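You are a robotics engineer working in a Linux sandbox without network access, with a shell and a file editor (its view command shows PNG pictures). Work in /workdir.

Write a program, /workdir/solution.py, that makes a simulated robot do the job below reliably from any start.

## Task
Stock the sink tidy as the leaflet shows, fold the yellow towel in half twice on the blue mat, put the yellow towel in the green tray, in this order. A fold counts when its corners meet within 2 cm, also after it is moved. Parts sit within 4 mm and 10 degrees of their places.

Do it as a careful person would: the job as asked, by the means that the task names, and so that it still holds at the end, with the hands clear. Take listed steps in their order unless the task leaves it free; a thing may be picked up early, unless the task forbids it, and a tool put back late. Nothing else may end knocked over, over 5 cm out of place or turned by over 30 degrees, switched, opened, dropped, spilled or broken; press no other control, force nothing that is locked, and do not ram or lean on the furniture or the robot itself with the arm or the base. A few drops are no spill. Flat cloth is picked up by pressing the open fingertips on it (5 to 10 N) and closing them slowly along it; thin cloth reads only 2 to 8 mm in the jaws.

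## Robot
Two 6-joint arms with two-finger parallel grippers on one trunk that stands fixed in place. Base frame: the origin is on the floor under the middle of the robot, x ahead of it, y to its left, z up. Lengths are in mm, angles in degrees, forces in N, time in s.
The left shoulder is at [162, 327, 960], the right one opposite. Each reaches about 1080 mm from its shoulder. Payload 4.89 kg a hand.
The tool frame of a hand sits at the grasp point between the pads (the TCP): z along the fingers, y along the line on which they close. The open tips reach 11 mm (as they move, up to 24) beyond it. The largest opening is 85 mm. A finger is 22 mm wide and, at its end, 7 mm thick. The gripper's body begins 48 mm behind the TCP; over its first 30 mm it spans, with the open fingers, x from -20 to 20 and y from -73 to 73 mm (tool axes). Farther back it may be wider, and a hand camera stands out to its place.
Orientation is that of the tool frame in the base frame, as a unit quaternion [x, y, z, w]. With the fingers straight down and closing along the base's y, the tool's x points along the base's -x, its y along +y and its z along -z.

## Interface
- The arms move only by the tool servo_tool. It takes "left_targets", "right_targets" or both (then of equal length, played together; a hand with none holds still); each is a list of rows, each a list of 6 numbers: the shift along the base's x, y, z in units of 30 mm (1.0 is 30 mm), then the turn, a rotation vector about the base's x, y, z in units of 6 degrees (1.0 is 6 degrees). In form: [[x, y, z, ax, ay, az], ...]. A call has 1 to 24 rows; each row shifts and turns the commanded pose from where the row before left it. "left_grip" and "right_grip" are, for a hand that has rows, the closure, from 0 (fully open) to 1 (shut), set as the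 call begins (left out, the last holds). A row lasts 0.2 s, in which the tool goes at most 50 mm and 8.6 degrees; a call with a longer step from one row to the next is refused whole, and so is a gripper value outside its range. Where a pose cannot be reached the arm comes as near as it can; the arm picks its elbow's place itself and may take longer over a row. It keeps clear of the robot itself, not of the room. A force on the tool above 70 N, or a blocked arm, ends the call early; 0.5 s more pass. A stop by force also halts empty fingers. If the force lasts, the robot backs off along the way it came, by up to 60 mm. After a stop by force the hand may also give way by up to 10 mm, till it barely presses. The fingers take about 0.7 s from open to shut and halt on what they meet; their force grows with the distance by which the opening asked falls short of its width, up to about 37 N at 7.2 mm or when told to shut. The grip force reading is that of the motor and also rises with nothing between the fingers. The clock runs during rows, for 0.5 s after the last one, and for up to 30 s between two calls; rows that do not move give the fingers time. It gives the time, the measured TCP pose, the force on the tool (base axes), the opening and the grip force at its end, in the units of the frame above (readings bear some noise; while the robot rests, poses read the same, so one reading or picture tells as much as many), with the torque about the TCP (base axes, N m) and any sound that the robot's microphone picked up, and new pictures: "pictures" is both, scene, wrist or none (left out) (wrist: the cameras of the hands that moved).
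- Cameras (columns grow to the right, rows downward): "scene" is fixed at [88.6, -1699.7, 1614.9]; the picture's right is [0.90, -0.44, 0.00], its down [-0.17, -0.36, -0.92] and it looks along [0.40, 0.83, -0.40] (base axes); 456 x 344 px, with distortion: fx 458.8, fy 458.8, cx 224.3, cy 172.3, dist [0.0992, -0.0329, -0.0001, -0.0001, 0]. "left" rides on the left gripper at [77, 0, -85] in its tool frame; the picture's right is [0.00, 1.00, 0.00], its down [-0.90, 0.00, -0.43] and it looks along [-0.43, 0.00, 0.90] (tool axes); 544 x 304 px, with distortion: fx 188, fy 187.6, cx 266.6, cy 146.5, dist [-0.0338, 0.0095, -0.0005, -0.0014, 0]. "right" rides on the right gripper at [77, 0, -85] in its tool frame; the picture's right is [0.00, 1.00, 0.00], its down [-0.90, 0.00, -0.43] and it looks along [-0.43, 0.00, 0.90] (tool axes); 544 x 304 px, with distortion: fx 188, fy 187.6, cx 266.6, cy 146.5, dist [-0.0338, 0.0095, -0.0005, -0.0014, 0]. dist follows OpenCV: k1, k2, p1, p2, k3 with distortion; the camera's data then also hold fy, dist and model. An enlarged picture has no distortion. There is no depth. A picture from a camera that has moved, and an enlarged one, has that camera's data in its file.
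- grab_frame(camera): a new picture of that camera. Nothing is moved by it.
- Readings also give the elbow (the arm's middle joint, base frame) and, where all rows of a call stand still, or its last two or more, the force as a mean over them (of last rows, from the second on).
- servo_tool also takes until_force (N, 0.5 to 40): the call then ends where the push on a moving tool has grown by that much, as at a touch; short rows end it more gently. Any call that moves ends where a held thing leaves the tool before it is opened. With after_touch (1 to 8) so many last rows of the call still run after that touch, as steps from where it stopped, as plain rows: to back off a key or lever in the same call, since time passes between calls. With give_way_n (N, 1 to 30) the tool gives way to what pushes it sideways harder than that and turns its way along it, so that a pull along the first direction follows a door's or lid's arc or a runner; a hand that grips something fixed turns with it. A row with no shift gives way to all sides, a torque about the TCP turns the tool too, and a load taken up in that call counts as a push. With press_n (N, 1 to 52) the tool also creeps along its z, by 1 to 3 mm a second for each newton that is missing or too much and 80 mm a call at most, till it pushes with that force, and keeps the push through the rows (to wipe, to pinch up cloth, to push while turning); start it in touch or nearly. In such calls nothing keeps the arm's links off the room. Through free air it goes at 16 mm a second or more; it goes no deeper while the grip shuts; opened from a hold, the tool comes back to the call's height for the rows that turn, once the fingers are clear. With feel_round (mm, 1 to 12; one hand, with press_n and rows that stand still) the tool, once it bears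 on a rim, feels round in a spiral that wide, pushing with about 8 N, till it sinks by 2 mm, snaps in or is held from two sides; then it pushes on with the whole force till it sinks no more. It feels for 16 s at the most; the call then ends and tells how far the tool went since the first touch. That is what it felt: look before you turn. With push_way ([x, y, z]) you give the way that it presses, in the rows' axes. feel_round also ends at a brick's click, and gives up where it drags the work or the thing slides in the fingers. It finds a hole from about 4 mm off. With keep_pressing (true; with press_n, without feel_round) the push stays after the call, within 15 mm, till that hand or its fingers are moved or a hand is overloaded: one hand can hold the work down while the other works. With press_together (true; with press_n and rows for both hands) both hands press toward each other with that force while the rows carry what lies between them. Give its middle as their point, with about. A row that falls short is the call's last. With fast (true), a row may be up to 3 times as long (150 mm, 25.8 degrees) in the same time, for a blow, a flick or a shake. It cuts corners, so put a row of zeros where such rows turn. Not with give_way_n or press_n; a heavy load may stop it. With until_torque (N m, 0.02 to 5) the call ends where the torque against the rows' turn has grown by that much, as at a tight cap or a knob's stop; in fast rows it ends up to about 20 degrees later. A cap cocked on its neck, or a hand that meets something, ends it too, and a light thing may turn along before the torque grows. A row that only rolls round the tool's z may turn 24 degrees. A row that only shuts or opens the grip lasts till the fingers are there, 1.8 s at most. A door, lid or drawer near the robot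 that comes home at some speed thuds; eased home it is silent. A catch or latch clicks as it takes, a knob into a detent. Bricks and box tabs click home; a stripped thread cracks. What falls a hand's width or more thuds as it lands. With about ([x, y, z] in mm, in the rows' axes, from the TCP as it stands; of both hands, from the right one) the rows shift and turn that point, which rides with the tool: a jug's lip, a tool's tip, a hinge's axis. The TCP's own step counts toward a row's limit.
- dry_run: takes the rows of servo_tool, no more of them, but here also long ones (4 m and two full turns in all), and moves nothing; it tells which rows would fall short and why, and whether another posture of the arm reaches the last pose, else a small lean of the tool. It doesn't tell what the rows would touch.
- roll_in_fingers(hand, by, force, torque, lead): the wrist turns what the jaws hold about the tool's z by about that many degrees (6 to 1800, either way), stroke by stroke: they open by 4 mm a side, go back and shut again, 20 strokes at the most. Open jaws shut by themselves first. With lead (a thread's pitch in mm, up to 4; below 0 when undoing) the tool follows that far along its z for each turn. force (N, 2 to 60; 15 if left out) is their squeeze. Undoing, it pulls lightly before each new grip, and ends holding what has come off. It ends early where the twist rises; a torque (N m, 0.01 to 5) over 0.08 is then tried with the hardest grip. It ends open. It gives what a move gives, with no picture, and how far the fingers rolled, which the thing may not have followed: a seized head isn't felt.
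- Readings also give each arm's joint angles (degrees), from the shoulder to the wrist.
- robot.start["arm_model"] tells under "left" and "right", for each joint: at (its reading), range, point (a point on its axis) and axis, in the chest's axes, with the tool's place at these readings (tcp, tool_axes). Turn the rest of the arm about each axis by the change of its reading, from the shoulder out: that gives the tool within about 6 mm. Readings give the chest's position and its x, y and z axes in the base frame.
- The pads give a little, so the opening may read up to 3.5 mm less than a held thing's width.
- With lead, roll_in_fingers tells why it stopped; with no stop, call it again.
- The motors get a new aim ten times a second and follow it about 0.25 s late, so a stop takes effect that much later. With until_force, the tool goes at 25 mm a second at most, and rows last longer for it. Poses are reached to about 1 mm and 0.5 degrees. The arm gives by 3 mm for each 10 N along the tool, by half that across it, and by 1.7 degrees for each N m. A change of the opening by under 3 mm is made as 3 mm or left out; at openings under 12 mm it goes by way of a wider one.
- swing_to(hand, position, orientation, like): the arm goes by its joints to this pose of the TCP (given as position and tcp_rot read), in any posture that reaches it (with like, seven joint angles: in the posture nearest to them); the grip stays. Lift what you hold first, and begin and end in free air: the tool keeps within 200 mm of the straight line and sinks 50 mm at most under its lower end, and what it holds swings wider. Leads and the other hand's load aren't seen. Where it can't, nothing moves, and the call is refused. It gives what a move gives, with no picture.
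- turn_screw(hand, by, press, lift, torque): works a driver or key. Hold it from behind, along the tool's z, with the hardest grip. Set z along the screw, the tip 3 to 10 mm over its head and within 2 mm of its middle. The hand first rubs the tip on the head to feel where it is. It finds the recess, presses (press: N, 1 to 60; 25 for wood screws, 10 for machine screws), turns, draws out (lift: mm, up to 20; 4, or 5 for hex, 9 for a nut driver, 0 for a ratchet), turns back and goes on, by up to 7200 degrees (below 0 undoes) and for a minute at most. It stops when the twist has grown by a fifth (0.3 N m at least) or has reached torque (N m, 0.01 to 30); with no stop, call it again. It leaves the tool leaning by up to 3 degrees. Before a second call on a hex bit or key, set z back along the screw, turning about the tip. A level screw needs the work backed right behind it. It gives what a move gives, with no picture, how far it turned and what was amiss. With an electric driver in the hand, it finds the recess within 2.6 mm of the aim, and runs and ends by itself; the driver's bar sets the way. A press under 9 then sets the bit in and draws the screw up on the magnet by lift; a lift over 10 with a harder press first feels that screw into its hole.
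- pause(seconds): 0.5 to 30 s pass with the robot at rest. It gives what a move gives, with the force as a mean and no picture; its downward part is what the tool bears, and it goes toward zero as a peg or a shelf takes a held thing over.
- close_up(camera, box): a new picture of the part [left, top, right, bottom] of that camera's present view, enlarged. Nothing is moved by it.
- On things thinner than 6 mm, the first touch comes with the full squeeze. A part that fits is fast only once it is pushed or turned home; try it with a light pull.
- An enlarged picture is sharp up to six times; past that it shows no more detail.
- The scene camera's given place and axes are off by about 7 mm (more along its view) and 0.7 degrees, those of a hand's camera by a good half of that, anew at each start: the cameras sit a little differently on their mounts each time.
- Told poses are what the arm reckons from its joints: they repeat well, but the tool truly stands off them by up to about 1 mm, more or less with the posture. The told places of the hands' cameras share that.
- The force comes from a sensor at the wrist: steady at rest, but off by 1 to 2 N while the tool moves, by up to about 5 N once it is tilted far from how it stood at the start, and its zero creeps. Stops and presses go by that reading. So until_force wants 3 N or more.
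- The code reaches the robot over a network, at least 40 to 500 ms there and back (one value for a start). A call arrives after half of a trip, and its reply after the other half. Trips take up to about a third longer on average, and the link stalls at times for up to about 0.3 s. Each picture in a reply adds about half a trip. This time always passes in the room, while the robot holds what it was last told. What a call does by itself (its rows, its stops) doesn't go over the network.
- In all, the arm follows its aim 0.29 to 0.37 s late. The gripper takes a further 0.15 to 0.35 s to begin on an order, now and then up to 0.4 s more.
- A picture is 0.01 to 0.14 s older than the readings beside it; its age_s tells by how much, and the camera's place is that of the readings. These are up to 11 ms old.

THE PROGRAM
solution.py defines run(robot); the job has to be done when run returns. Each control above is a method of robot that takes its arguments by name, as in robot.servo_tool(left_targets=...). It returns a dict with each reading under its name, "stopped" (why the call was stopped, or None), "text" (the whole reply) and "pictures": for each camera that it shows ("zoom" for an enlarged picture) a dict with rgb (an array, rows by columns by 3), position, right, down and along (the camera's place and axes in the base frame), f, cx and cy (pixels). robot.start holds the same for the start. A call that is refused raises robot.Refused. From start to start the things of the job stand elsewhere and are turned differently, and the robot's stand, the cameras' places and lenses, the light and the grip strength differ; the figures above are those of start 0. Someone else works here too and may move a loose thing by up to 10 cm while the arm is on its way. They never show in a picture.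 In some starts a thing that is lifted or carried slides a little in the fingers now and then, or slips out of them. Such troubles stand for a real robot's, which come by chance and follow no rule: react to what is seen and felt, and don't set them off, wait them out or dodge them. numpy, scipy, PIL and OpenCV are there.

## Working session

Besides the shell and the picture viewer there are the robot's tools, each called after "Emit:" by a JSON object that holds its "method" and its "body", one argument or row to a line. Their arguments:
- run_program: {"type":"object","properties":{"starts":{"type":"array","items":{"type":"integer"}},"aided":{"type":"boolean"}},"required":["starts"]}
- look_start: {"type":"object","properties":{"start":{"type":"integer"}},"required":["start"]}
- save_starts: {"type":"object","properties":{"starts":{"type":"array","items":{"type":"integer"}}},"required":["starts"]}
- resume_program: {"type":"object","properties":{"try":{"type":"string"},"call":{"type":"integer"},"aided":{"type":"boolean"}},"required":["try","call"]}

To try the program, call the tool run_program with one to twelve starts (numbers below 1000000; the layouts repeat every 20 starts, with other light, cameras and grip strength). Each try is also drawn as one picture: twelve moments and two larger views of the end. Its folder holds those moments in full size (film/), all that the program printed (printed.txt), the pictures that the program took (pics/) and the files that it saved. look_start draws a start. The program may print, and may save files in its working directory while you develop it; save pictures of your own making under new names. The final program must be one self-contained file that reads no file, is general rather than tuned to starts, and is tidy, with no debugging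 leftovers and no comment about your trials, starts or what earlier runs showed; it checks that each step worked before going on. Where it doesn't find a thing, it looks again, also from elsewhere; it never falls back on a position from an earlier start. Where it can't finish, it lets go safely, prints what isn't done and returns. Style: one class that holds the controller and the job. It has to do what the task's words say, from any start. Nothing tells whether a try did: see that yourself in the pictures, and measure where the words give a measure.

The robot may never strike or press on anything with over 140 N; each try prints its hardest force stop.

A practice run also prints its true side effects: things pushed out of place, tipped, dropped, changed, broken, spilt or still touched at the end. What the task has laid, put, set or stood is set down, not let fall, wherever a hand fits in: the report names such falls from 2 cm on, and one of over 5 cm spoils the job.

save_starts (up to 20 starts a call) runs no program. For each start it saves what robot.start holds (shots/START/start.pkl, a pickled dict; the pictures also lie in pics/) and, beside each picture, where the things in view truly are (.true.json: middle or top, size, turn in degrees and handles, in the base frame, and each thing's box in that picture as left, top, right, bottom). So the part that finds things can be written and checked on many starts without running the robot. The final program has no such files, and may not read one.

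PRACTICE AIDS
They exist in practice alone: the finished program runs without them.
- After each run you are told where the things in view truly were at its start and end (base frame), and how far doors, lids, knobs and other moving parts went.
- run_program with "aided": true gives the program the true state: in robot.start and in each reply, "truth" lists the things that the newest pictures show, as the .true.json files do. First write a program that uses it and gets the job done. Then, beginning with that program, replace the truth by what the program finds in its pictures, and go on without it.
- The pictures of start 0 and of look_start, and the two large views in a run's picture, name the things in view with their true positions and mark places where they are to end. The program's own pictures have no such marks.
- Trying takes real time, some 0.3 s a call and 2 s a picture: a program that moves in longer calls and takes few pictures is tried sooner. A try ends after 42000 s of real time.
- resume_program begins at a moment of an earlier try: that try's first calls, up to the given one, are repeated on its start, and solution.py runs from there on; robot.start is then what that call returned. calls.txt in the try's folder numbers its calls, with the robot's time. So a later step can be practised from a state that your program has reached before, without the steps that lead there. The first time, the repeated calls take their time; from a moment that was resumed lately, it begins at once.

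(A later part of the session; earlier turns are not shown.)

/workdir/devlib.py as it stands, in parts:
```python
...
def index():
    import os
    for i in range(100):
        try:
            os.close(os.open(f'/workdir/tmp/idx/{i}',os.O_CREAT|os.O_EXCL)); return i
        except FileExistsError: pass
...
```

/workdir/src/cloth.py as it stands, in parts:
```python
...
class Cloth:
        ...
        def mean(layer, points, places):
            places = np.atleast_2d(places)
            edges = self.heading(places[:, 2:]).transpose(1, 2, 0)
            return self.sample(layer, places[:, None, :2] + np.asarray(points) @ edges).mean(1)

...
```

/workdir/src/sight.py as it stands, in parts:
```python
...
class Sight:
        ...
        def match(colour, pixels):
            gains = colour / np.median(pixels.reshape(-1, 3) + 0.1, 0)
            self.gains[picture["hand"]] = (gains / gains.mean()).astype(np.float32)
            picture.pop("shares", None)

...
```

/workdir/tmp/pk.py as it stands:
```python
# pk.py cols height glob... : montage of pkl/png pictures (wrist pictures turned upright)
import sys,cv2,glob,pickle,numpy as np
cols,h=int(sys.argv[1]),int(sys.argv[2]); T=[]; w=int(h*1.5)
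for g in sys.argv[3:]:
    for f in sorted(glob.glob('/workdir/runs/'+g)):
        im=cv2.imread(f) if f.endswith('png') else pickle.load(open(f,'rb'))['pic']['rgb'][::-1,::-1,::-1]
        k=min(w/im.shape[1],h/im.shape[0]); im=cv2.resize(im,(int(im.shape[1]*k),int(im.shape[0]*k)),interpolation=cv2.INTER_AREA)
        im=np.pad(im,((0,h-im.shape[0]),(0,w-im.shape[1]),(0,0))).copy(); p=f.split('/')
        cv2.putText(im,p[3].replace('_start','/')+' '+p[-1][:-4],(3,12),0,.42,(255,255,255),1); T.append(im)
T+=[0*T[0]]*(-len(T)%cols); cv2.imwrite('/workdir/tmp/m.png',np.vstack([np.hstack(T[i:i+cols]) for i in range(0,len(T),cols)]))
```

View /workdir/tmp/m.png

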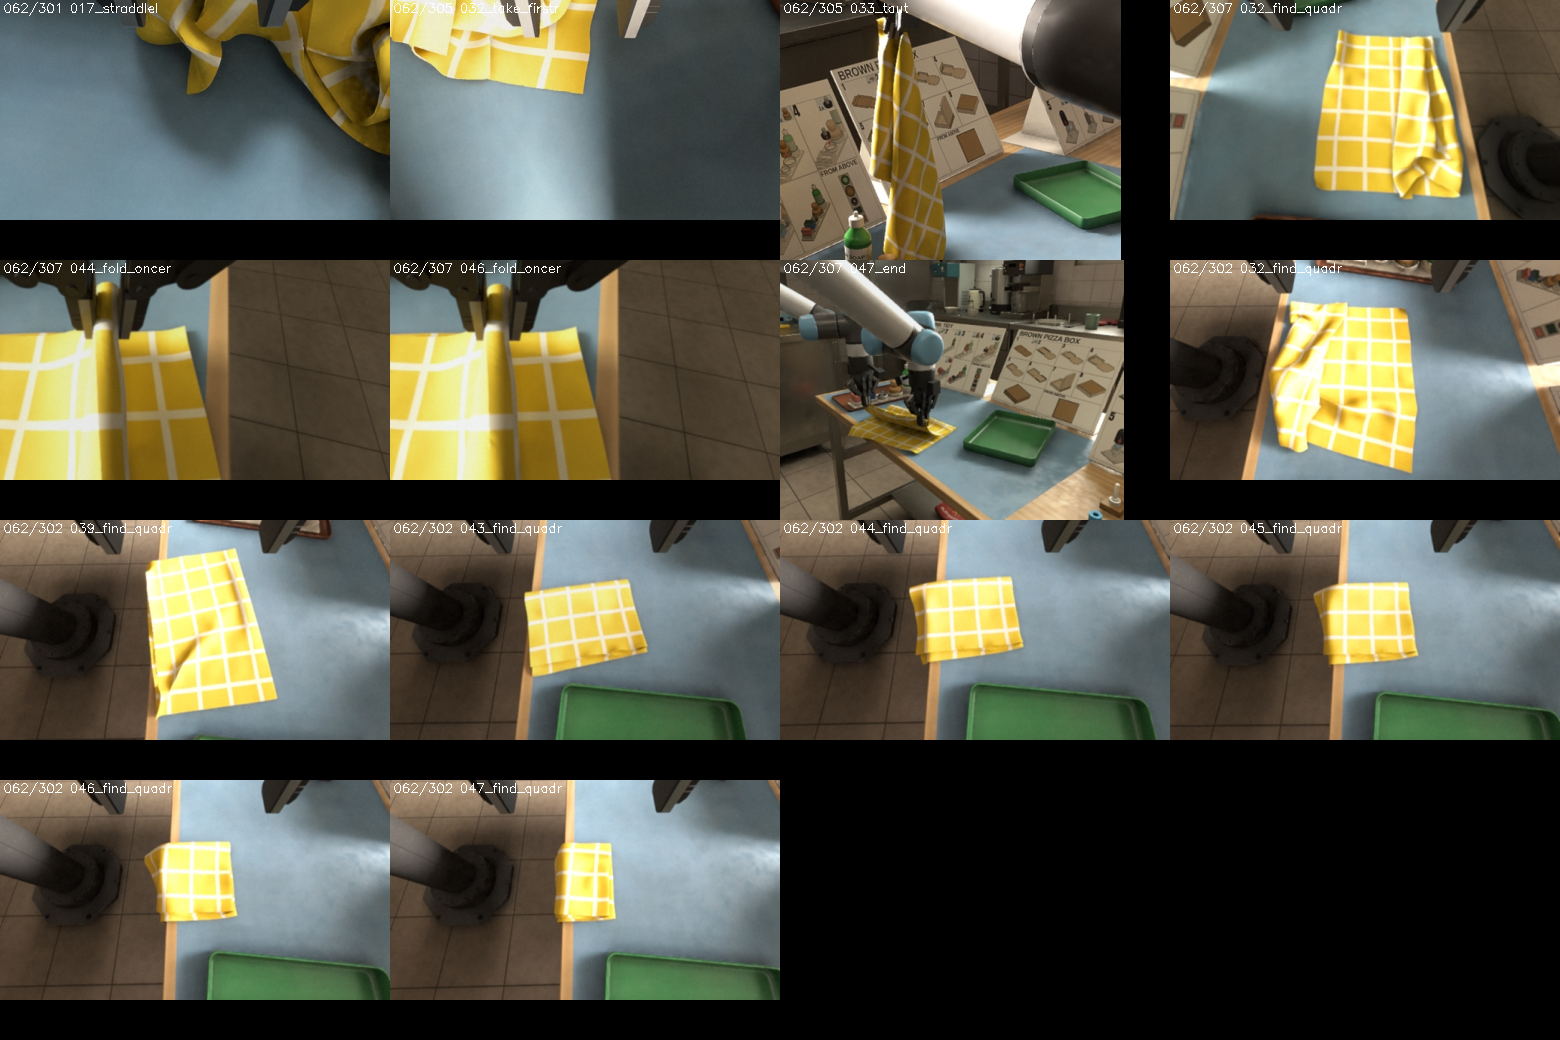

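```bash
cd /workdir; for n in 300 302 303 306 307 311 313 315 316 318; do echo -n "$n "; grep -E "^PINCH \(1" runs/062_start$n/log.txt | python3 -c "
import sys,re
for l in sys.stdin: d=eval(l[l.index('{'):l.index('}')+1]); print({k:(v[1],v[2]) for k,v in d.items()},end=' ')
print()" | sed 's/, /,/g'; done; for n in 303 306 318; do grep -E "^END fold_once" runs/062_start$n/log.txt | sed 's/, /,/g;s/END fold_once//' | tr '\n' ' '; echo; done;  grep -E "mv follow|jaws" runs/062_start302/log.txt | awk '$3>240 && $3<254 || /jaws/' | tail -9 | head -7| sed 's/, /,/g' | cut -c1-200
```

```text
300 {'r': ([175,8,-6],2.4)} {'l': ([88,-5,-16],2.4),'r': ([87,-5,0],2.4)} 
302 {'r': ([175,3,-5],2.4)} {'l': ([87,-6,-16],2.4),'r': ([86,-6,1],2.4)} 
303 {'l': ([71,7,6],2.4)} {'l': ([-3,-8,-4],2.4),'r': ([-3,0,-5],3.2)} 
306 {'l': ([71,8,6],2.3)} {'l': ([-3,0,-5],2.3),'r': ([-3,0,-5],2.3)} 
307 {'r': ([175,4,-5],6.3)} {'l': ([85,-6,-3],2.3),'r': ([-95,-6,0],12.9)} 
311 {'r': ([175,8,-6],1.5)} {'l': ([89,-6,-8],2.5),'r': ([-91,-5,0],2.5)} 
313 {'r': ([175,4,-6],1.9)} {'l': ([86,-5,0],2.9),'r': ([-94,-5,1],3.1)} 
315 {'r': ([176,16,-6],1.5)} {'l': ([86,-5,1],2.8),'r': ([-94,-4,-20],2.0)} 
316 {'r': ([166,-1,-5],2.3)} {'l': ([91,-3,-36],2.3),'r': ([90,-5,0],2.6)} 
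318 {'l': ([70,8,6],2.3)} {'l': ([0,0,-5],2.7),'r': ([0,0,-6],2.7)} 
 l ([-38,150],10) [(0,[-1,-6,-55])]  r ([-18,-146],3) [(1,[1,2,6])]  l ([-48,148],7) [(0,[2,0,-13])]  r ([17,-141],1) [(1,[2,2,7])] 
 l ([-38,150],9) [(0,[-1,-7,-55])]  r ([-16,-146],4) [(1,[0,3,4])]  l ([-46,148],6) [(0,[-2,0,-16])]  r ([16,-141],2) [(1,[0,3,6])] 
 l ([-36,150],8) [(0,[0,-10,-58])]  r ([-17,-147],2) [(1,[2,1,7])]  l ([-46,147],11) [(0,[2,0,-18])]  r ([16,-140],2) [(1,[2,0,9])] 
  jaws 58 [(58.3,0.1)]
  jaws 0 [(1.6,29.7)]
  jaws 32 [(31.6,0.2),(32.4,0.0)]
  mv follow 242.0 {'l': [648,-15,795,104,4,-16],'r': [702,-253,795,103,0,0]} [('l',[14,28]),('r',[28,13])] ap 102 err [0.4,0.8] gap [2.4,2.4] 
  mv follow 244.2 {'l': [612,-26,753,104,4,-16],'r': [666,-264,753,103,0,0]} [('l',[65,144]),('r',[28,222])] ap 138 err [0.5,0.4] gap [2.4,2.4] 
  jaws 28 [(27.5,0.0),(28.4,0.1)]
  mv follow 248.3 {'l': [573,-34,830,104,4,-16],'r': [627,-273,830,103,0,0]} [('l',[64,138]),('r',[25,220])] ap 138 err [1.0,0.7] gap [27.5,28.4] 
```

```bash
cd /workdir; for n in 300 301 306 311 313 305; do echo == $n; sed '/^LANE/,$d' runs/062_start$n/log.txt | grep -E "part|tidy \[|tidy N|SEATED|TOOK|socket| pic .*(take|seated|overview)|   !" | sed -E 's/ call [0-9]+//; s/stopped in row [0-9]+ \([a-z]+ hand\): //; s/the force on the tool changed by as much \[\]/touch/; s/merit //; s/score //; s/pic //; s/, /,/g; s/\[751.0,/[/' | awk '{printf "%s|", $0} END{print ""}' | sed 's/  */ /g' > tmp/l.txt; if [ $n = 301 ]; then head -c 700 tmp/l.txt; else tail -c +400 tmp/l.txt | head -c 2100; fi; echo; done
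```

```text
== 300
True [-0.2,-0.5] [879.0] 0 t 47.1| 012_takel| part brush None 0.03| 014_overviewl| tidy [-3.2,-2.5,-0.3] 0.42| part brush [-1.9,-2.9,-2.3] 1.57| part stopper [-1.8,-2.6,-0.3] 1.66| part block [-1.3,-1.7,-0.5] 1.52| part soap [-1.2,-1.0,1.6] 2.04| 015_takel| part brush [-0.4,-0.7,-2.3] 1.35|TOOK brush (-30,6) 49.2 19.6| socket brush [-1.7,-0.6,-0.1] 0.58| ! 86.0 touch| 017_seatedl| part brush [-0.4,-0.7,-2.1] 1.4|SEATED brush True [-2.1,0.1] [813.0] 0 t 89.3| 018_takel| part stopper [-0.8,-1.1,-0.1] 1.64|TOOK stopper (0,0) 14.0 17.2| socket stopper [-1.5,-0.8,-0.0] 0.57| ! 107.2 touch| 020_seatedl| part stopper [-0.3,-1.2,-0.0] 1.94|SEATED stopper True [-0.9,0.1] [783.0] 0 t 110.6| 021_takel| part block [0.6,-0.9,-0.3] 1.6|TOOK block (0,0) 39.2 5.8| socket block [-1.6,-0.7,-0.0] 0.5| ! 127.8 touch| ! 131.8 it sank and bears again,or is held from ['the left tool went since the first touch: [3.3,0.3,-10.4]']| 023_seatedl| part block [-20.0,0.4,-0.4] 1.09|SEATED block False [4.8,0.2] [803.0] 27 t 135.0| 025_overviewl| tidy [-2.4,-2.1,-0.3] 0.39| part block [16.0,-2.8,-13.1] 1.32| part soap [-1.1,-0.3,1.6] 1.8| 026_takel| part block None 0.67| 028_overviewl| tidy [-2.2,-2.4,-0.3] 0.38| part block [16.3,-3.0,-13.1] 1.26| part soap [-1.0,-0.8,2.2] 1.9| 029_takel| part block [22.6,4.6,-0.1] 0.72| 030_takel| part block None 0.7| 032_overviewl| tidy [-2.3,-2.2,-0.3] 0.39| part block [13.4,-4.9,-0.5] 1.26| part soap [-1.0,-0.6,1.9] 1.9| 033_takel| part block [22.8,-4.5,-0.1] 0.93| 034_takel| part block [9.6,-4.1,-0.6] 0.79| 035_takel| part block [23.6,-4.5,0.6] 0.95| 036_takel| part block [21.9,-4.6,-0.0] 0.82|TOOK block (0,0) 38.0 3.6| socket block [-1.7,-1.0,-1.0] 0.3| ! 195.5 touch| ! 199.9 it sank and bears again,or is held from ['the left tool went since the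 first touch: [1.8,0.1,-13.2]']| 038_seatedl| part block None 0.69|SEATED block False [-2.3,-0.2] [799.0] 117 t 203.8|

== 301
 008_overviewl| tidy None 0.14| 010_overviewl| tidy None 0.11| 012_overviewl| tidy None 0.12|FAIL Trouble('the tidy or one of its parts was not found') Traceback (most recent call last):| raise Trouble("the tidy or one of its parts was not found")|motion.Trouble: the tidy or one of its parts was not found|

== 306
.4,-0.7,-0.3] 1.04|SEATED bottle True [-0.4,-1.1] [879.0] 0 t 49.6| 012_taker| part brush [-0.6,-1.2,-0.3] 1.57|TOOK brush (0,0) 49.1 19.5| socket brush [-1.1,-0.5,0.2] 0.43| ! 68.9 the force on the tool changed by as muc []| ! 72.5 it sank and bears again,or is held fro ['the right tool went since the first touch: [-0.8,1.7,-5.6]']| 014_seatedr| part brush [5.6,-12.8,-0.8] 1.03|SEATED brush False [6.3,-0.2] [827.0] 21 t 75.9| 016_overviewr| tidy [-0.8,-3.0,-0.7] 0.32| part brush [12.1,-8.3,-1.7] 1.4| part stopper [-0.1,-2.2,-0.7] 0.98| part block [1.3,-1.1,-0.2] 1.66| part soap [1.2,-1.4,2.1] 1.64| 017_taker| part brush [-2.0,-5.6,-1.7] 0.95| 018_taker| part brush [-6.6,4.1,-1.7] 1.15| 019_taker| part brush [-5.1,-5.2,-1.7] 1.07| 020_taker| part brush [-11.8,4.0,-1.7] 1.06| 022_overviewr| tidy [-0.8,-2.6,-0.5] 0.32| part brush [12.6,-9.0,-1.5] 1.42| part stopper [0.0,-2.3,-0.5] 1.0| part block [1.4,-1.1,-0.5] 1.67| part soap [1.3,-1.3,2.0] 1.67| 023_taker| part brush [-10.6,3.7,-1.5] 1.03| 024_taker| part brush [-4.7,-5.3,-1.5] 1.03| 025_taker| part brush [-11.0,4.1,-1.5] 1.05| 026_taker| part brush [-3.5,-5.3,-1.5] 1.0| 028_overviewr| tidy [-0.8,-2.6,-0.6] 0.32| part brush [-8.7,-8.3,-1.6] 1.29| part stopper [0.1,-1.9,-0.6] 1.04| part block [1.3,-0.9,-0.9] 1.65| part soap [1.1,-1.0,2.4] 1.71| 029_taker| part brush [-7.5,4.4,-1.6] 0.98|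 030_taker| part brush [-4.3,-7.4,-1.6] 1.02| 031_taker| part brush [-7.5,-6.3,-1.6] 1.07|TOOK brush (0,0) 49.6 19.5| socket brush [-2.0,-0.9,-0.0] 0.44| 033_seatedr| part brush [-12.9,-8.0,3.0] 1.09|SEATED brush True [6.2,-0.3] [828.0] 22 t 154.4| 034_taker| part stopper [-0.9,-0.6,-1.0] 1.3|TOOK stopper (0,0) 14.1 17.2| socket stopper [-2.0,-0.7,-0.1] 0.44| ! 173.6 the force on the tool changed by as muc []| 036_seatedr| part stopper [-0.6,-0.4,-0.1] 1.7|SEATED stopper True [-1.1,-0.2] [783.0] 0 t 176.7| 037_taker| part block [0.9,0.2,-0.5] 1.36|TOOK block (0,0) 39.3 4.6| socket block [-1.8,-0.8,-0.1] 0.4| ! 194.8 the force on the tool changed by as muc []| ! 198.9 it sank and bears again,or is held fro ['the right tool went sinc
== 311
le True [-1.1,-1.3] [879.0] 0 t 41.3| 012_takel| part brush [-2.4,-0.1,-0.2] 1.41|TOOK brush (0,0) 49.2 24.7| socket brush [-1.6,-0.8,-0.4] 0.54| ! 58.8 touch| 014_seatedl| part brush [-1.5,0.1,-0.4] 1.49|SEATED brush True [-0.1,-0.8] [813.0] 0 t 61.7| 015_takel| part stopper [-1.5,-0.4,-0.4] 1.61|TOOK stopper (0,0) 14.0 23.0| socket stopper [-2.2,-0.5,-0.0] 0.5| ! 78.5 touch| 017_seatedl| part stopper [-1.6,-0.2,-0.0] 1.91|SEATED stopper True [-0.0,-0.7] [783.0] 0 t 81.2| 018_takel| part block [-0.3,-0.7,-0.0] 1.51|TOOK block (0,0) 38.8 5.8| socket block [-2.2,0.1,-0.2] 0.47| ! 96.3 touch| ! 100.8 it sank and bears again,or is held from ['the left tool went since the first touch: [4.1,0.5,-11.2]']| 020_seatedl| part block [-20.9,-2.9,-0.0] 0.94|SEATED block False [3.7,0.3] [803.0] 27 t 103.8| 022_overviewl| tidy [-3.1,-1.0,-0.0] 0.39| part block [11.3,-4.3,2.5] 1.3| part soap [-1.7,-0.4,1.1] 1.64| 023_takel| part block None 0.69| 025_overviewl| tidy [-3.1,-1.4,-0.5] 0.39| part block [10.6,-3.8,0.8] 1.28| part soap [-1.7,-0.1,1.0] 1.65|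 026_takel| part block [15.0,-5.0,-0.2] 0.77|TOOK block (0,0) 36.8 8.6| socket block [-2.1,-1.3,-0.0] 0.42| ! 136.9 touch| 028_seatedl| part block [-0.5,-2.0,0.3] 1.0|SEATED block True [0.5,-1.4] [799.0] 63 t 139.6| 029_takel| part soap [0.2,0.2,0.3] 1.74|TOOK soap (0,0) 48.0 23.7| socket soap [-1.8,-1.2,0.3] 0.49| 031_seatedl| part soap [2.8,-2.6,1.1] 1.51|SEATED soap True [-0.8,-1.9] [791.0] 0 t 157.9|

== 313
ue [-1.5,-0.2] [879.0] 0 t 52.5| 012_takel| part brush [-1.1,-0.2,-0.3] 1.6|TOOK brush (0,0) 49.2 43.7| socket brush [-1.3,0.1,-0.1] 0.37| ! 74.7 touch| 014_seatedl| part brush [-3.2,-0.4,-0.1] 1.5|SEATED brush True [-1.3,0.6] [813.0] 0 t 78.4| 015_takel| part stopper [-1.4,0.0,-0.1] 1.43|TOOK stopper (0,0) 13.9 45.2| socket stopper [-1.2,-0.0,-0.1] 0.45| ! 99.4 touch| 017_seatedl| part stopper [-1.5,0.1,0.9] 1.82|SEATED stopper True [0.1,-0.4] [783.0] 0 t 102.9| 018_takel| part block [1.1,0.4,-0.2] 1.49|TOOK block (0,0) 37.9 4.7| socket block [-1.3,0.2,-0.4] 0.49| ! 122.6 touch| ! 127.2 it sank and bears again,or is held from ['the left tool went since the first touch: [3.4,-0.2,-10.1]']| 020_seatedl| part block [-14.8,-1.2,0.5] 0.93|SEATED block False [4.0,-0.1] [803.0] 27 t 130.7| 022_overviewl| tidy [-0.5,-0.6,-0.4] 0.35| part block [14.1,-2.7,1.6] 1.44| part soap [-0.1,-0.8,-0.5] 1.67| 023_takel| part block [21.5,-3.7,-0.9] 0.92| 024_takel| part block [19.5,-6.9,-2.8] 0.96|TOOK block (0,0) 37.2 8.9| socket block [-1.4,-0.4,-0.6] 0.41| ! 162.7 touch| ! 172.7 it sank and bears again,or is held from ['the left tool went since the first touch: [-3.3,1.4,-7.4]']| 026_seatedl| part block [-1.2,-1.5,0.0] 1.3|SEATED block True [2.0,-1.1] [765.0,797.0] 90 t 176.3| 027_takel| part soap [0.0,-0.1,0.2] 1.32| 028_takel| part soap [0.0,-0.2,-0.8] 1.27|TOOK soap (0,0) 48.0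 43.4| socket soap [13.3,0.0,-0.5] 0.22| ! 198.8 touch| ! 216.5 ['the left tool went since the first touch: [-4.9,2.0,0.0]']| ! 223.5 touch| 031_overviewl| tidy [-0.6,-0.6,0.4] 0.37| part soap [-0.1,-0.8,0.1] 1.66| 032_takel| part soap [-0.6,-0.4,0.3] 1.23|TOOK soap (0,0) 48.0 43.8| socket soap [-0.9,-1.3,-0.2] 0.42| ! 255.1 touch| ! 259.3 it sank and bears again,or is held from ['the left tool went since the first touch: [-1.7,0.8,-14.1]']| 034_seatedl| part soap [3.2,0.5,0.6] 1.55|SEATED soap True [-2.0,-1.1] [791.0] 0 t 263.0|

== 305
,0.3] [879.0] 0 t 50.8| 012_takel| part brush None 0.01| 014_overviewl| tidy [1.3,-0.4,-0.4] 0.37| part brush [1.3,-0.8,-1.4] 1.66| part stopper [0.9,-0.6,-0.4] 1.06| part block [2.4,0.1,-0.7] 1.58| part soap [1.5,0.1,-0.3] 1.66| 015_takel| part brush [-0.7,0.8,-1.4] 1.32|TOOK brush (-30,12) 48.6 21.0| socket brush [0.3,0.3,-0.2] 0.44| ! 91.9 touch| 017_seatedl| part brush [-0.3,0.2,-1.2] 1.3|SEATED brush True [0.7,-0.5] [813.0] 0 t 95.5| 018_takel| part stopper [-0.3,0.7,-0.2] 1.27|TOOK stopper (0,0) 14.1 21.3| socket stopper [-0.3,1.1,-0.3] 0.44| ! 115.3 touch| 020_seatedl| part stopper [0.9,0.8,-0.3] 1.75|SEATED stopper True [-0.9,-0.3] [783.0] 0 t 118.5| 021_takel| part block [1.7,0.5,0.1] 1.47|TOOK block (0,0) 38.8 6.6| socket block [0.0,1.3,-0.3] 0.43| ! 137.2 touch| ! 144.4 it sank and bears again,or is held from ['the left tool went since the first touch: [1.6,3.1,-13.0]']| 023_seatedl| part block [5.4,0.7,-0.5] 1.37|SEATED block True [3.0,1.1] [752.0,800.0] 14 t 147.7| 024_takel| part soap [0.9,0.4,-0.7] 1.15|TOOK soap (0,0) 47.9 20.6| socket soap [0.3,0.2,1.0] 0.28| 026_seatedl| part soap [5.3,0.4,-0.2] 1.39|SEATED soap True [-1.1,-0.9] [791.0] 0 t 170.3|
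```

```bash
cd /workdir; cat > tmp/sb.py <<'E'
import re,glob,sys,numpy as np
R={}
for f in sum((glob.glob(f'/workdir/runs/{g}_start*/log.txt') for g in sys.argv[1:]),[]):
    last={}; done=set()
    for l in open(f):
        m=re.match(r'\s+(part|socket) (\w+) (\[.*?\])',l)
        if m and m[1]=='part': last[m[2]]=eval(m[3])
        if m and m[1]=='socket' and m[2] not in done: done.add(m[2]); R.setdefault(m[2],[]).append(last[m[2]]+eval(m[3]))
np.set_printoptions(precision=2,suppress=True)
for k,v in R.items():
    v=np.array(v); v=v[np.abs(v[:,[0,1,3,4]]).max(1)<5]; d=v[:,3:]-v[:,:3]; print(k,len(v),'part',v[:,:2].mean(0),'socket',v[:,3:5].mean(0),'diff',d.mean(0),'sd',d.std(0))
E
python3 tmp/sb.py 036 062; grep -h "^SEATED" runs/062*/log.txt | awk '$2!="x"{print $2,$3,$4 $5,$8}' | sort | awk '{printf "%s; ",$0}' | sed 's/True//g' | cut -c1-1500; python3 tmp/pk.py 3 330 '062_start301/008*.pkl' '062_start300/023*.pkl' '062_start306/014*.pkl' '062_start311/028*.pkl' '062_start313/026*.pkl' '062_start300/022*.pkl'
```

```text
bottle 21 part [-0.25 -0.14] socket [-1.07 -0.21] diff [-0.82 -0.07  0.03] sd [0.49 0.61 0.13]
brush 21 part [-0.79 -0.27] socket [-1.05 -0.05] diff [-0.27  0.22  0.3 ] sd [1.04 0.56 0.95]
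stopper 21 part [-0.54 -0.14] socket [-1.25 -0.05] diff [-0.71  0.09  0.13] sd [0.86 0.4  0.3 ]
block 21 part [0.6  0.02] socket [-1.07  0.09] diff [-1.67  0.06  0.02] sd [0.87 0.65 0.6 ]
soap 17 part [ 0.27 -0.03] socket [-0.96 -0.02] diff [-1.23  0.01  0.24] sd [0.53 0.65 0.45]
block False [-2.3,-0.2] 117; block False [3.7,0.3] 27; block False [4.0,-0.1] 27; block False [4.8,0.2] 27; block  [-0.5,0.1] 0; block  [-0.5,1.7] 0; block  [-1.0,-0.0] 0; block  [-1.1,0.4] 0; block  [-2.1,0.5] 0; block  [-2.1,0.6] 0; block  [0.5,-1.4] 63; block  [2.0,-1.1] 90; block  [3.0,1.1] 14; block  [4.3,-0.7] 27; bottle  [-0.2,-0.5] 0; bottle  [-0.4,-1.1] 0; bottle  [-0.4,1.3] 0; bottle  [-0.5,0.7] 0; bottle  [-0.6,-2.0] 0; bottle  [-1.1,-1.3] 0; bottle  [-1.3,-1.4] 0; bottle  [-1.4,0.3] 0; bottle  [-1.5,-0.2] 0; bottle  [0.2,-1.0] 0; bottle  [0.2,0.4] 0; brush False [6.3,-0.2] 21; brush  [-0.1,-0.8] 0; brush  [-0.3,1.4] 0; brush  [-0.4,0.2] 0; brush  [-1.0,0.5] 0; brush  [-1.3,0.6] 0; brush  [-1.4,-0.4] 0; brush  [-2.1,0.1] 0; brush  [0.7,-0.5] 0; brush  [0.7,-0.5] 0; brush  [0.7,1.0] 0; brush  [6.2,-0.3] 22; soap  [-0.7,-1.1] 0; soap  [-0.8,-1.9] 0; soap  [-1.1,-0.9] 0; soap  [-1.2,-0.1] 0; soap  [-1.2,-0.8] 0; soap  [-1.2,0.1] 0; soap  [-2.0,-0.0] 0; soap  [-2.0,-1.1] 0; soap  [-2.1,-0.3] 0; soap  [-2.1,0.3] 0; stopper  [-0.0,-0.7] 0; stopper  [-0.1,0.5] 0; stopper  [-0.9,-0.3] 0; stopper  [-0.9,0.1] 0; stopper  [-0.9,0.7] 0; stopper  [-1.1,-0.2] 0; stopper  [-2.2,0.3] 0; stopper  [0.1,-0.0] 0; stopper  [0.1,-0.4] 0; stopper  [0.7,-0.8] 0; stopper  [1.1,0.4] 0; 
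```

View /workdir/tmp/m.png

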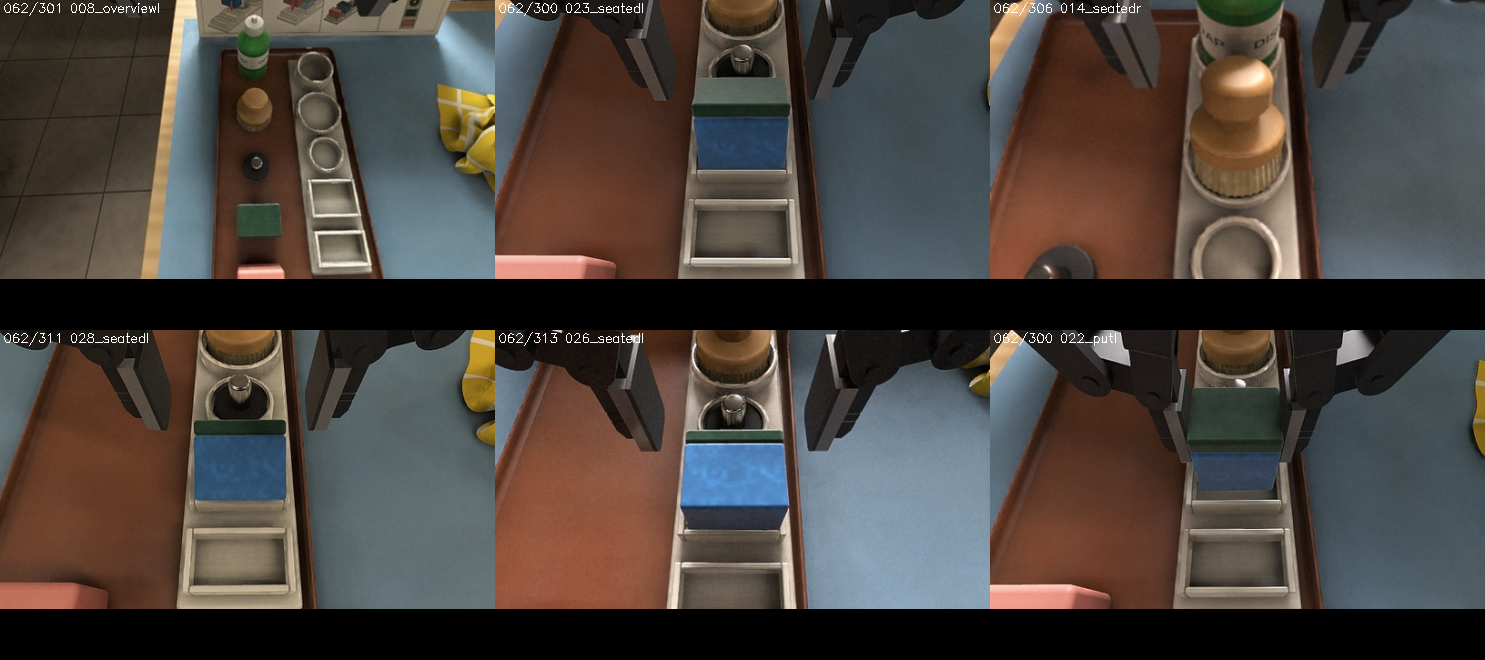

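```bash
cd /workdir && wc -l src/*.py && cat src/motion.py
```

```text
  624 src/cloth.py
  227 src/motion.py
  350 src/sight.py
  177 src/tidy.py
   74 src/towel.py
 1452 total
import numpy as np
from scipy.spatial.transform import Rotation as Rot

HANDS = ("left", "right")
SIDE = {"left": 1, "right": -1}
OTHER = {"left": "right", "right": "left"}
TABLE = 740.0
TIP = 24.0
DOWN = Rot.from_quat([0, 1, 0, 0])
STILL = [[0.0] * 6]
UP = np.array([0.0, 0.0, 1.0])


class Trouble(Exception):
    """A step did not go as planned."""


class Motion:
    # A pose is [x, y, z, yaw, lean x, lean y]: the place of the shut fingertips, the turn of the hand about
    # the vertical, and the angles by which the fingers point away from straight down.

    @staticmethod
    def heading(angle):
        return np.array([np.cos(np.radians(angle)), np.sin(np.radians(angle))])

    @staticmethod
    def bearing(v):
        return float(np.degrees(np.arctan2(v[1], v[0])))

    @staticmethod
    def unit(v):
        return np.asarray(v, float) / np.linalg.norm(v)

    @staticmethod
    def left_of(way):
        return np.array([-way[1], way[0]])

    @staticmethod
    def pose(xy, z, yaw=0.0, lean=(0.0, 0.0)):
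        return np.array([xy[0], xy[1], z, yaw, lean[0], lean[1]], float)

    @staticmethod
    def rotation(q):
        q = np.asarray(q)
        zero = np.zeros_like(q[..., 3])
        lean = Rot.from_rotvec(np.stack([q[..., 5], -q[..., 4], zero], -1), degrees=True)
        return lean * Rot.from_rotvec(np.stack([zero, zero, q[..., 3]], -1), degrees=True) * DOWN

    def where(self, hand):
        rot = Rot.from_quat(self.state[hand + "_tcp_rot"])
        z = rot.apply(UP)
        lean = z[:2] / max(1e-9, np.hypot(*z[:2])) * np.degrees(np.arccos(np.clip(-z[2], -1, 1)))
        yaw = (self.rotation([0, 0, 0, 0, *lean]) * DOWN.inv()).inv() * rot * DOWN.inv()
        joints = self.state[hand + "_joint angles"]
        rough = (joints[6] - joints[0]) * SIDE[hand]
        yaw = rough + (yaw.as_rotvec(degrees=True)[2] - rough + 180) % 360 - 180
        return np.r_[self.state[hand + "_position"] + TIP * z, yaw, lean]

    def arm(self, hand, poses, gap):
        """Balls (centres, radii) that cover the arm at each pose, and how far it is from full stretch."""
        poses = np.atleast_2d(poses)
        axes = self.rotation(poses).as_matrix()
        z, side = axes[:, :, 2], SIDE[hand]
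        tcp = poses[:, :3] - TIP * z
        base = np.array([60.0, 420.0 * side, 960.0])
        wrist = tcp - 242 * z
        reach = np.maximum(np.hypot(*(wrist - base)[:, :2].T), 140)
        turn = np.arctan2(*(wrist - base)[:, 1::-1].T) + side * np.arcsin(134 / reach)
        ahead = np.c_[np.cos(turn), np.sin(turn), 0 * turn]
        across = np.cross(UP, ahead)
        inward = -side * across
        link = np.cross(z, across)
        link /= np.linalg.norm(link, axis=1)[:, None]
        joint = wrist - 100 * link - 134 * inward
        span = np.linalg.norm(joint - base, axis=1)
        along = (joint - base) / span[:, None]
        short = np.clip(span, 60, 816)
        part = (425 ** 2 - 392 ** 2 + short ** 2) / (2 * short)
        elbow = base + along * part[:, None] + np.cross(along, across) * np.sqrt(np.maximum(425 ** 2 - part ** 2, 0))[:, None]
        half = gap / 2
        body = [(0, s * y, back, r) for s in (1, -1) for y, back, r in
                ((half + 5, 5, 12), (half + 9, -20, 14), (half * 0.55 + 28, -52, 21), (32, -80, 21))]
        body += [(0, 0, -85, 34), (0, 0, -120, 40), (0, 0, -160, 42), (0, 0, -200, 42), (0, 0, -242, 44),
                 (0, 0, -265, 42), (77, 0, -95, 27), (50, 0, -115, 22)]
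        body = np.array(body, float)
        balls = [tcp[:, None] + np.einsum("nij,kj->nki", axes, body[:, :3])]
        radii = list(body[:, 3])
        for start, end, count, radius in ((wrist - 120 * link, wrist - 40 * link, 3, 43),
                                          (joint - 15 * inward, joint + 90 * inward, 3, 43),
                                          (joint, elbow, 9, 44), (elbow, elbow + 140 * inward, 3, 62),
                                          (elbow + 138 * inward, base + 138 * inward, 7, 56)):
            balls.append(start[:, None] + (end - start)[:, None] * np.linspace(0, 1, count)[:, None])
            radii += [radius] * count
        twist = np.abs(poses[:, 3] - np.degrees(turn))
        return np.concatenate(balls, 1), np.array(radii), np.minimum(817 - span, 3 * (175 - twist))

    def room(self, hand, poses, gap):
        """The least distance, at each pose, of the arm from the room's things, and from the end of its reach."""
        balls, radii, slack = self.arm(hand, poses, gap)
        balls, radii = balls[:, :-10], radii[:-10]
        free = (balls[:, :, 2] - radii - TABLE)[:, [2, 3, *range(6, len(radii))]].min(1)
        return np.minimum(free, (self.distance(balls) - radii).min(1)), slack

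    def distance(self, points):
        """How far points are from the things on the table."""
        least = np.full(points.shape[:-1], 999.0)
        for centre, angle, size, top in self.blocks.values():
            c, s = self.heading(angle)
            d = points[..., :2] - centre
            out = np.stack([np.abs(d @ [c, s]) - size[0] / 2, np.abs(d @ [-s, c]) - size[1] / 2, points[..., 2] - top], -1)
            least = np.minimum(least, np.linalg.norm(np.maximum(out, 0), axis=-1) + np.minimum(out.max(-1), 0))
        return least

    def apart(self, left, right, gap):
        """The least distance between the arms for each pair of poses."""
        a, radii, _ = self.arm("left", left, gap)
        b = self.arm("right", right, gap)[0]
        square = (a * a).sum(-1)[:, :, None] + (b * b).sum(-1)[:, None] - 2 * a @ b.transpose(0, 2, 1)
        return (np.sqrt(np.maximum(square, 0)) - radii[:, None] - radii).min((1, 2))

    def servo(self, **order):
        self.state.update(self.robot.servo_tool(**order))
        return self.state

    def spread(self, ways, step, turn=8.2):
        """The poses, row by row, that lead the hands through their waypoints together."""
        rows = {hand: [self.where(hand)] for hand in ways}
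        for goals in zip(*ways.values()):
            count = 1.0
            for hand, goal in zip(ways, goals):
                fine = np.linspace(rows[hand][-1], goal, 9)
                rots = self.rotation(fine)
                shifts = np.linalg.norm(np.diff(fine[:, :3] - TIP * rots.apply(UP), axis=0), axis=1)
                angles = np.degrees((rots[1:] * rots[:-1].inv()).magnitude())
                count = max(count, 8 * shifts.max() / step, 8 * angles.max() / turn)
            count = int(np.ceil(count))
            for hand, goal in zip(ways, goals):
                rows[hand] += list(np.linspace(rows[hand][-1], goal, count + 1)[1:])
        return {hand: np.array(poses) for hand, poses in rows.items()}

    def move(self, ways, step=46, gap=None, rest=0, **options):
        """Leads each hand through its waypoints. Returns why the move was stopped, or None. It goes on where the
        robot only takes something to have left the fingers: the opening tells that better."""
        plan = self.spread(ways, step)
        while True:
            count = len(plan[next(iter(ways))]) - 1
            size = int(np.ceil((count + rest) / np.ceil((count + rest) / 24)))
            order = {} if gap is None else {hand + "_grip": max(0.0, 1 - gap / 85) for hand in ways}
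            for hand, poses in plan.items():
                rots = self.rotation(poses)
                shifts = np.diff(poses[:, :3] - TIP * rots.apply(UP), axis=0) / 30
                turns = (rots[1:] * rots[:-1].inv()).as_rotvec(degrees=True) / 6
                order[hand + "_targets"] = (np.c_[shifts, turns].tolist() + STILL * rest)[:size]
            stopped = self.servo(**order, **options)["stopped"]
            if stopped and "left the tool" in stopped:
                row = np.argmin(sum(np.linalg.norm(poses[:size + 1] - self.where(hand), axis=1) for hand, poses in plan.items()))
                plan = self.spread({hand: poses[min(row + 1, count):] for hand, poses in plan.items()}, step + 1)
            elif stopped:
                return stopped
            elif size < count:
                plan = {hand: poses[size:] for hand, poses in plan.items()}
            else:
                return "fell short" if max(np.linalg.norm((self.where(hand) - ways[hand][-1])[:3]) for hand in ways) > 15 else None

    def options(self, hand, q, way=None, gap=0.0, flip=False):
        """The best poses, with their costs, that lean a pose (along `way`, if one is given) or turn it by half turns
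        till it is in reach and clear."""
        outward = self.unit(q[:2] - [60, 420 * SIDE[hand]])
        way, tilts = (outward, (0, -12, 12, -24, 24)) if way is None else (way, 0)
        lean, tilt, turn = (a.ravel() for a in np.meshgrid(np.arange(-36.0, 64, 4), tilts, np.arange(-360, 361, 180) if flip else 0))
        poses = q + np.c_[np.zeros((len(lean), 3)), turn, np.outer(lean, way) + np.outer(tilt, self.left_of(way))]
        free, slack = self.room(hand, poses, gap)
        cost = np.abs(lean) + 1.3 * np.abs(tilt) + 4 * np.maximum(0, 13 - slack) + 4 * np.maximum(0, 14 - free)
        cost += flip * (np.abs(poses[:, 3]) + np.abs(poses[:, 3] - self.where(hand)[3])) / 30
        poses[:, :2] -= np.outer(np.clip(6 - slack, 0, 40), outward)
        best = np.argsort(cost)[:24]
        return poses[best], cost[best]

    def fit(self, wishes, gap=0.0, flip=False):
        """For {hand: (pose, way to lean)}: the best poses that also keep the arms apart."""
        (left, first), (right, second) = (self.options(hand, *wishes[hand], gap, flip) if hand in wishes else
                                          (self.where(hand)[None], np.zeros(1)) for hand in HANDS)
        i, j = np.indices((len(left), len(right))).reshape(2, -1)
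        k = np.argmin(first[i] + second[j] + 2 * np.maximum(0, [[10], [22]] - self.apart(left[i], right[j], gap)).sum(0))
        return {hand: q for hand, q in zip(HANDS, (left[i[k]], right[j[k]])) if hand in wishes}

    def follow(self, wishes, **options):
        """Moves through a list of wishes as fit takes them."""
        steps = [self.fit(wish, options.get("gap") or 0.0) for wish in wishes]
        return self.move({hand: [step[hand] for step in steps] for hand in steps[0]}, **options)

    def travel(self, hand, goal, gap, least=0.0):
        """Takes an empty hand to a pose: over the things on the table, clear of the other arm and no lower than `least`."""
        now, other = self.where(hand), self.where(OTHER[hand])
        home = self.unit([60, 420 * SIDE[hand]] - (now + goal)[:2] / 2)
        bow = np.outer([0, 0.8, 1, 0.8, 0], [*home, 0, 0, 0, 0])
        plans = []
        for rise, wide in sorted(np.ndindex(10, 3), key=sum):
            z = max(least, min(now[2], goal[2])) + 35 * rise
            for ends in ([max(z, now[2]), max(z, goal[2])], [z, z]):
                over = np.linspace(np.r_[now[:2], ends[0], now[3:]], np.r_[goal[:2], ends[1], goal[3:]], 5) + 90 * wide * bow
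                over = [q if slack > 8 else self.options(hand, q, None, gap)[0][0] for q, slack in zip(over, self.arm(hand, over, gap)[2])]
                way = np.array([now, *over, goal])
                poses = np.linspace(way[:-1], way[1:], 6, axis=1).reshape(-1, 6)
                free, slack = self.room(hand, poses[6:-6], gap)
                pair = (poses, other[None]) if hand == "left" else (other[None], poses)
                fault = max(0, 12 - free.min()) + max(0, 10 - self.apart(*pair, gap)[1:-1].min()) + max(0, 2 - slack.min())
                plans.append((40 * fault + np.linalg.norm(np.diff(way[:, :3], axis=0), axis=1).sum(), way))
            if min(cost for cost, _ in plans) < np.abs(goal - now)[:3].sum() + 70 * (rise + wide):
                break
        way = min(plans, key=lambda plan: plan[0])[1]
        bends = np.abs(np.diff(way, 2, axis=0)).max(1) > 1e-6
        way = [q for q, before, bend in zip(way[1:], way, [*bends, True]) if bend and np.abs(q - before).max() > 1]
        self.must(self.move({hand: way or [goal]}, gap=gap, rest=1))

    @staticmethod
    def must(stopped):
        if stopped and "left the tool" not in stopped:
            raise Trouble("a move ended early: " + stopped)

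    def park(self, hand):
        """Takes an empty hand out of the way."""
        self.travel(hand, self.pose((430, 470 * SIDE[hand]), 1090), self.state[hand + "_finger_gap"])

    def jaws(self, hands, gap, rows=1):
        order = {hand + "_targets": STILL * rows for hand in hands}
        self.servo(**order, **{hand + "_grip": max(0.0, 1 - gap / 85) for hand in hands})
```

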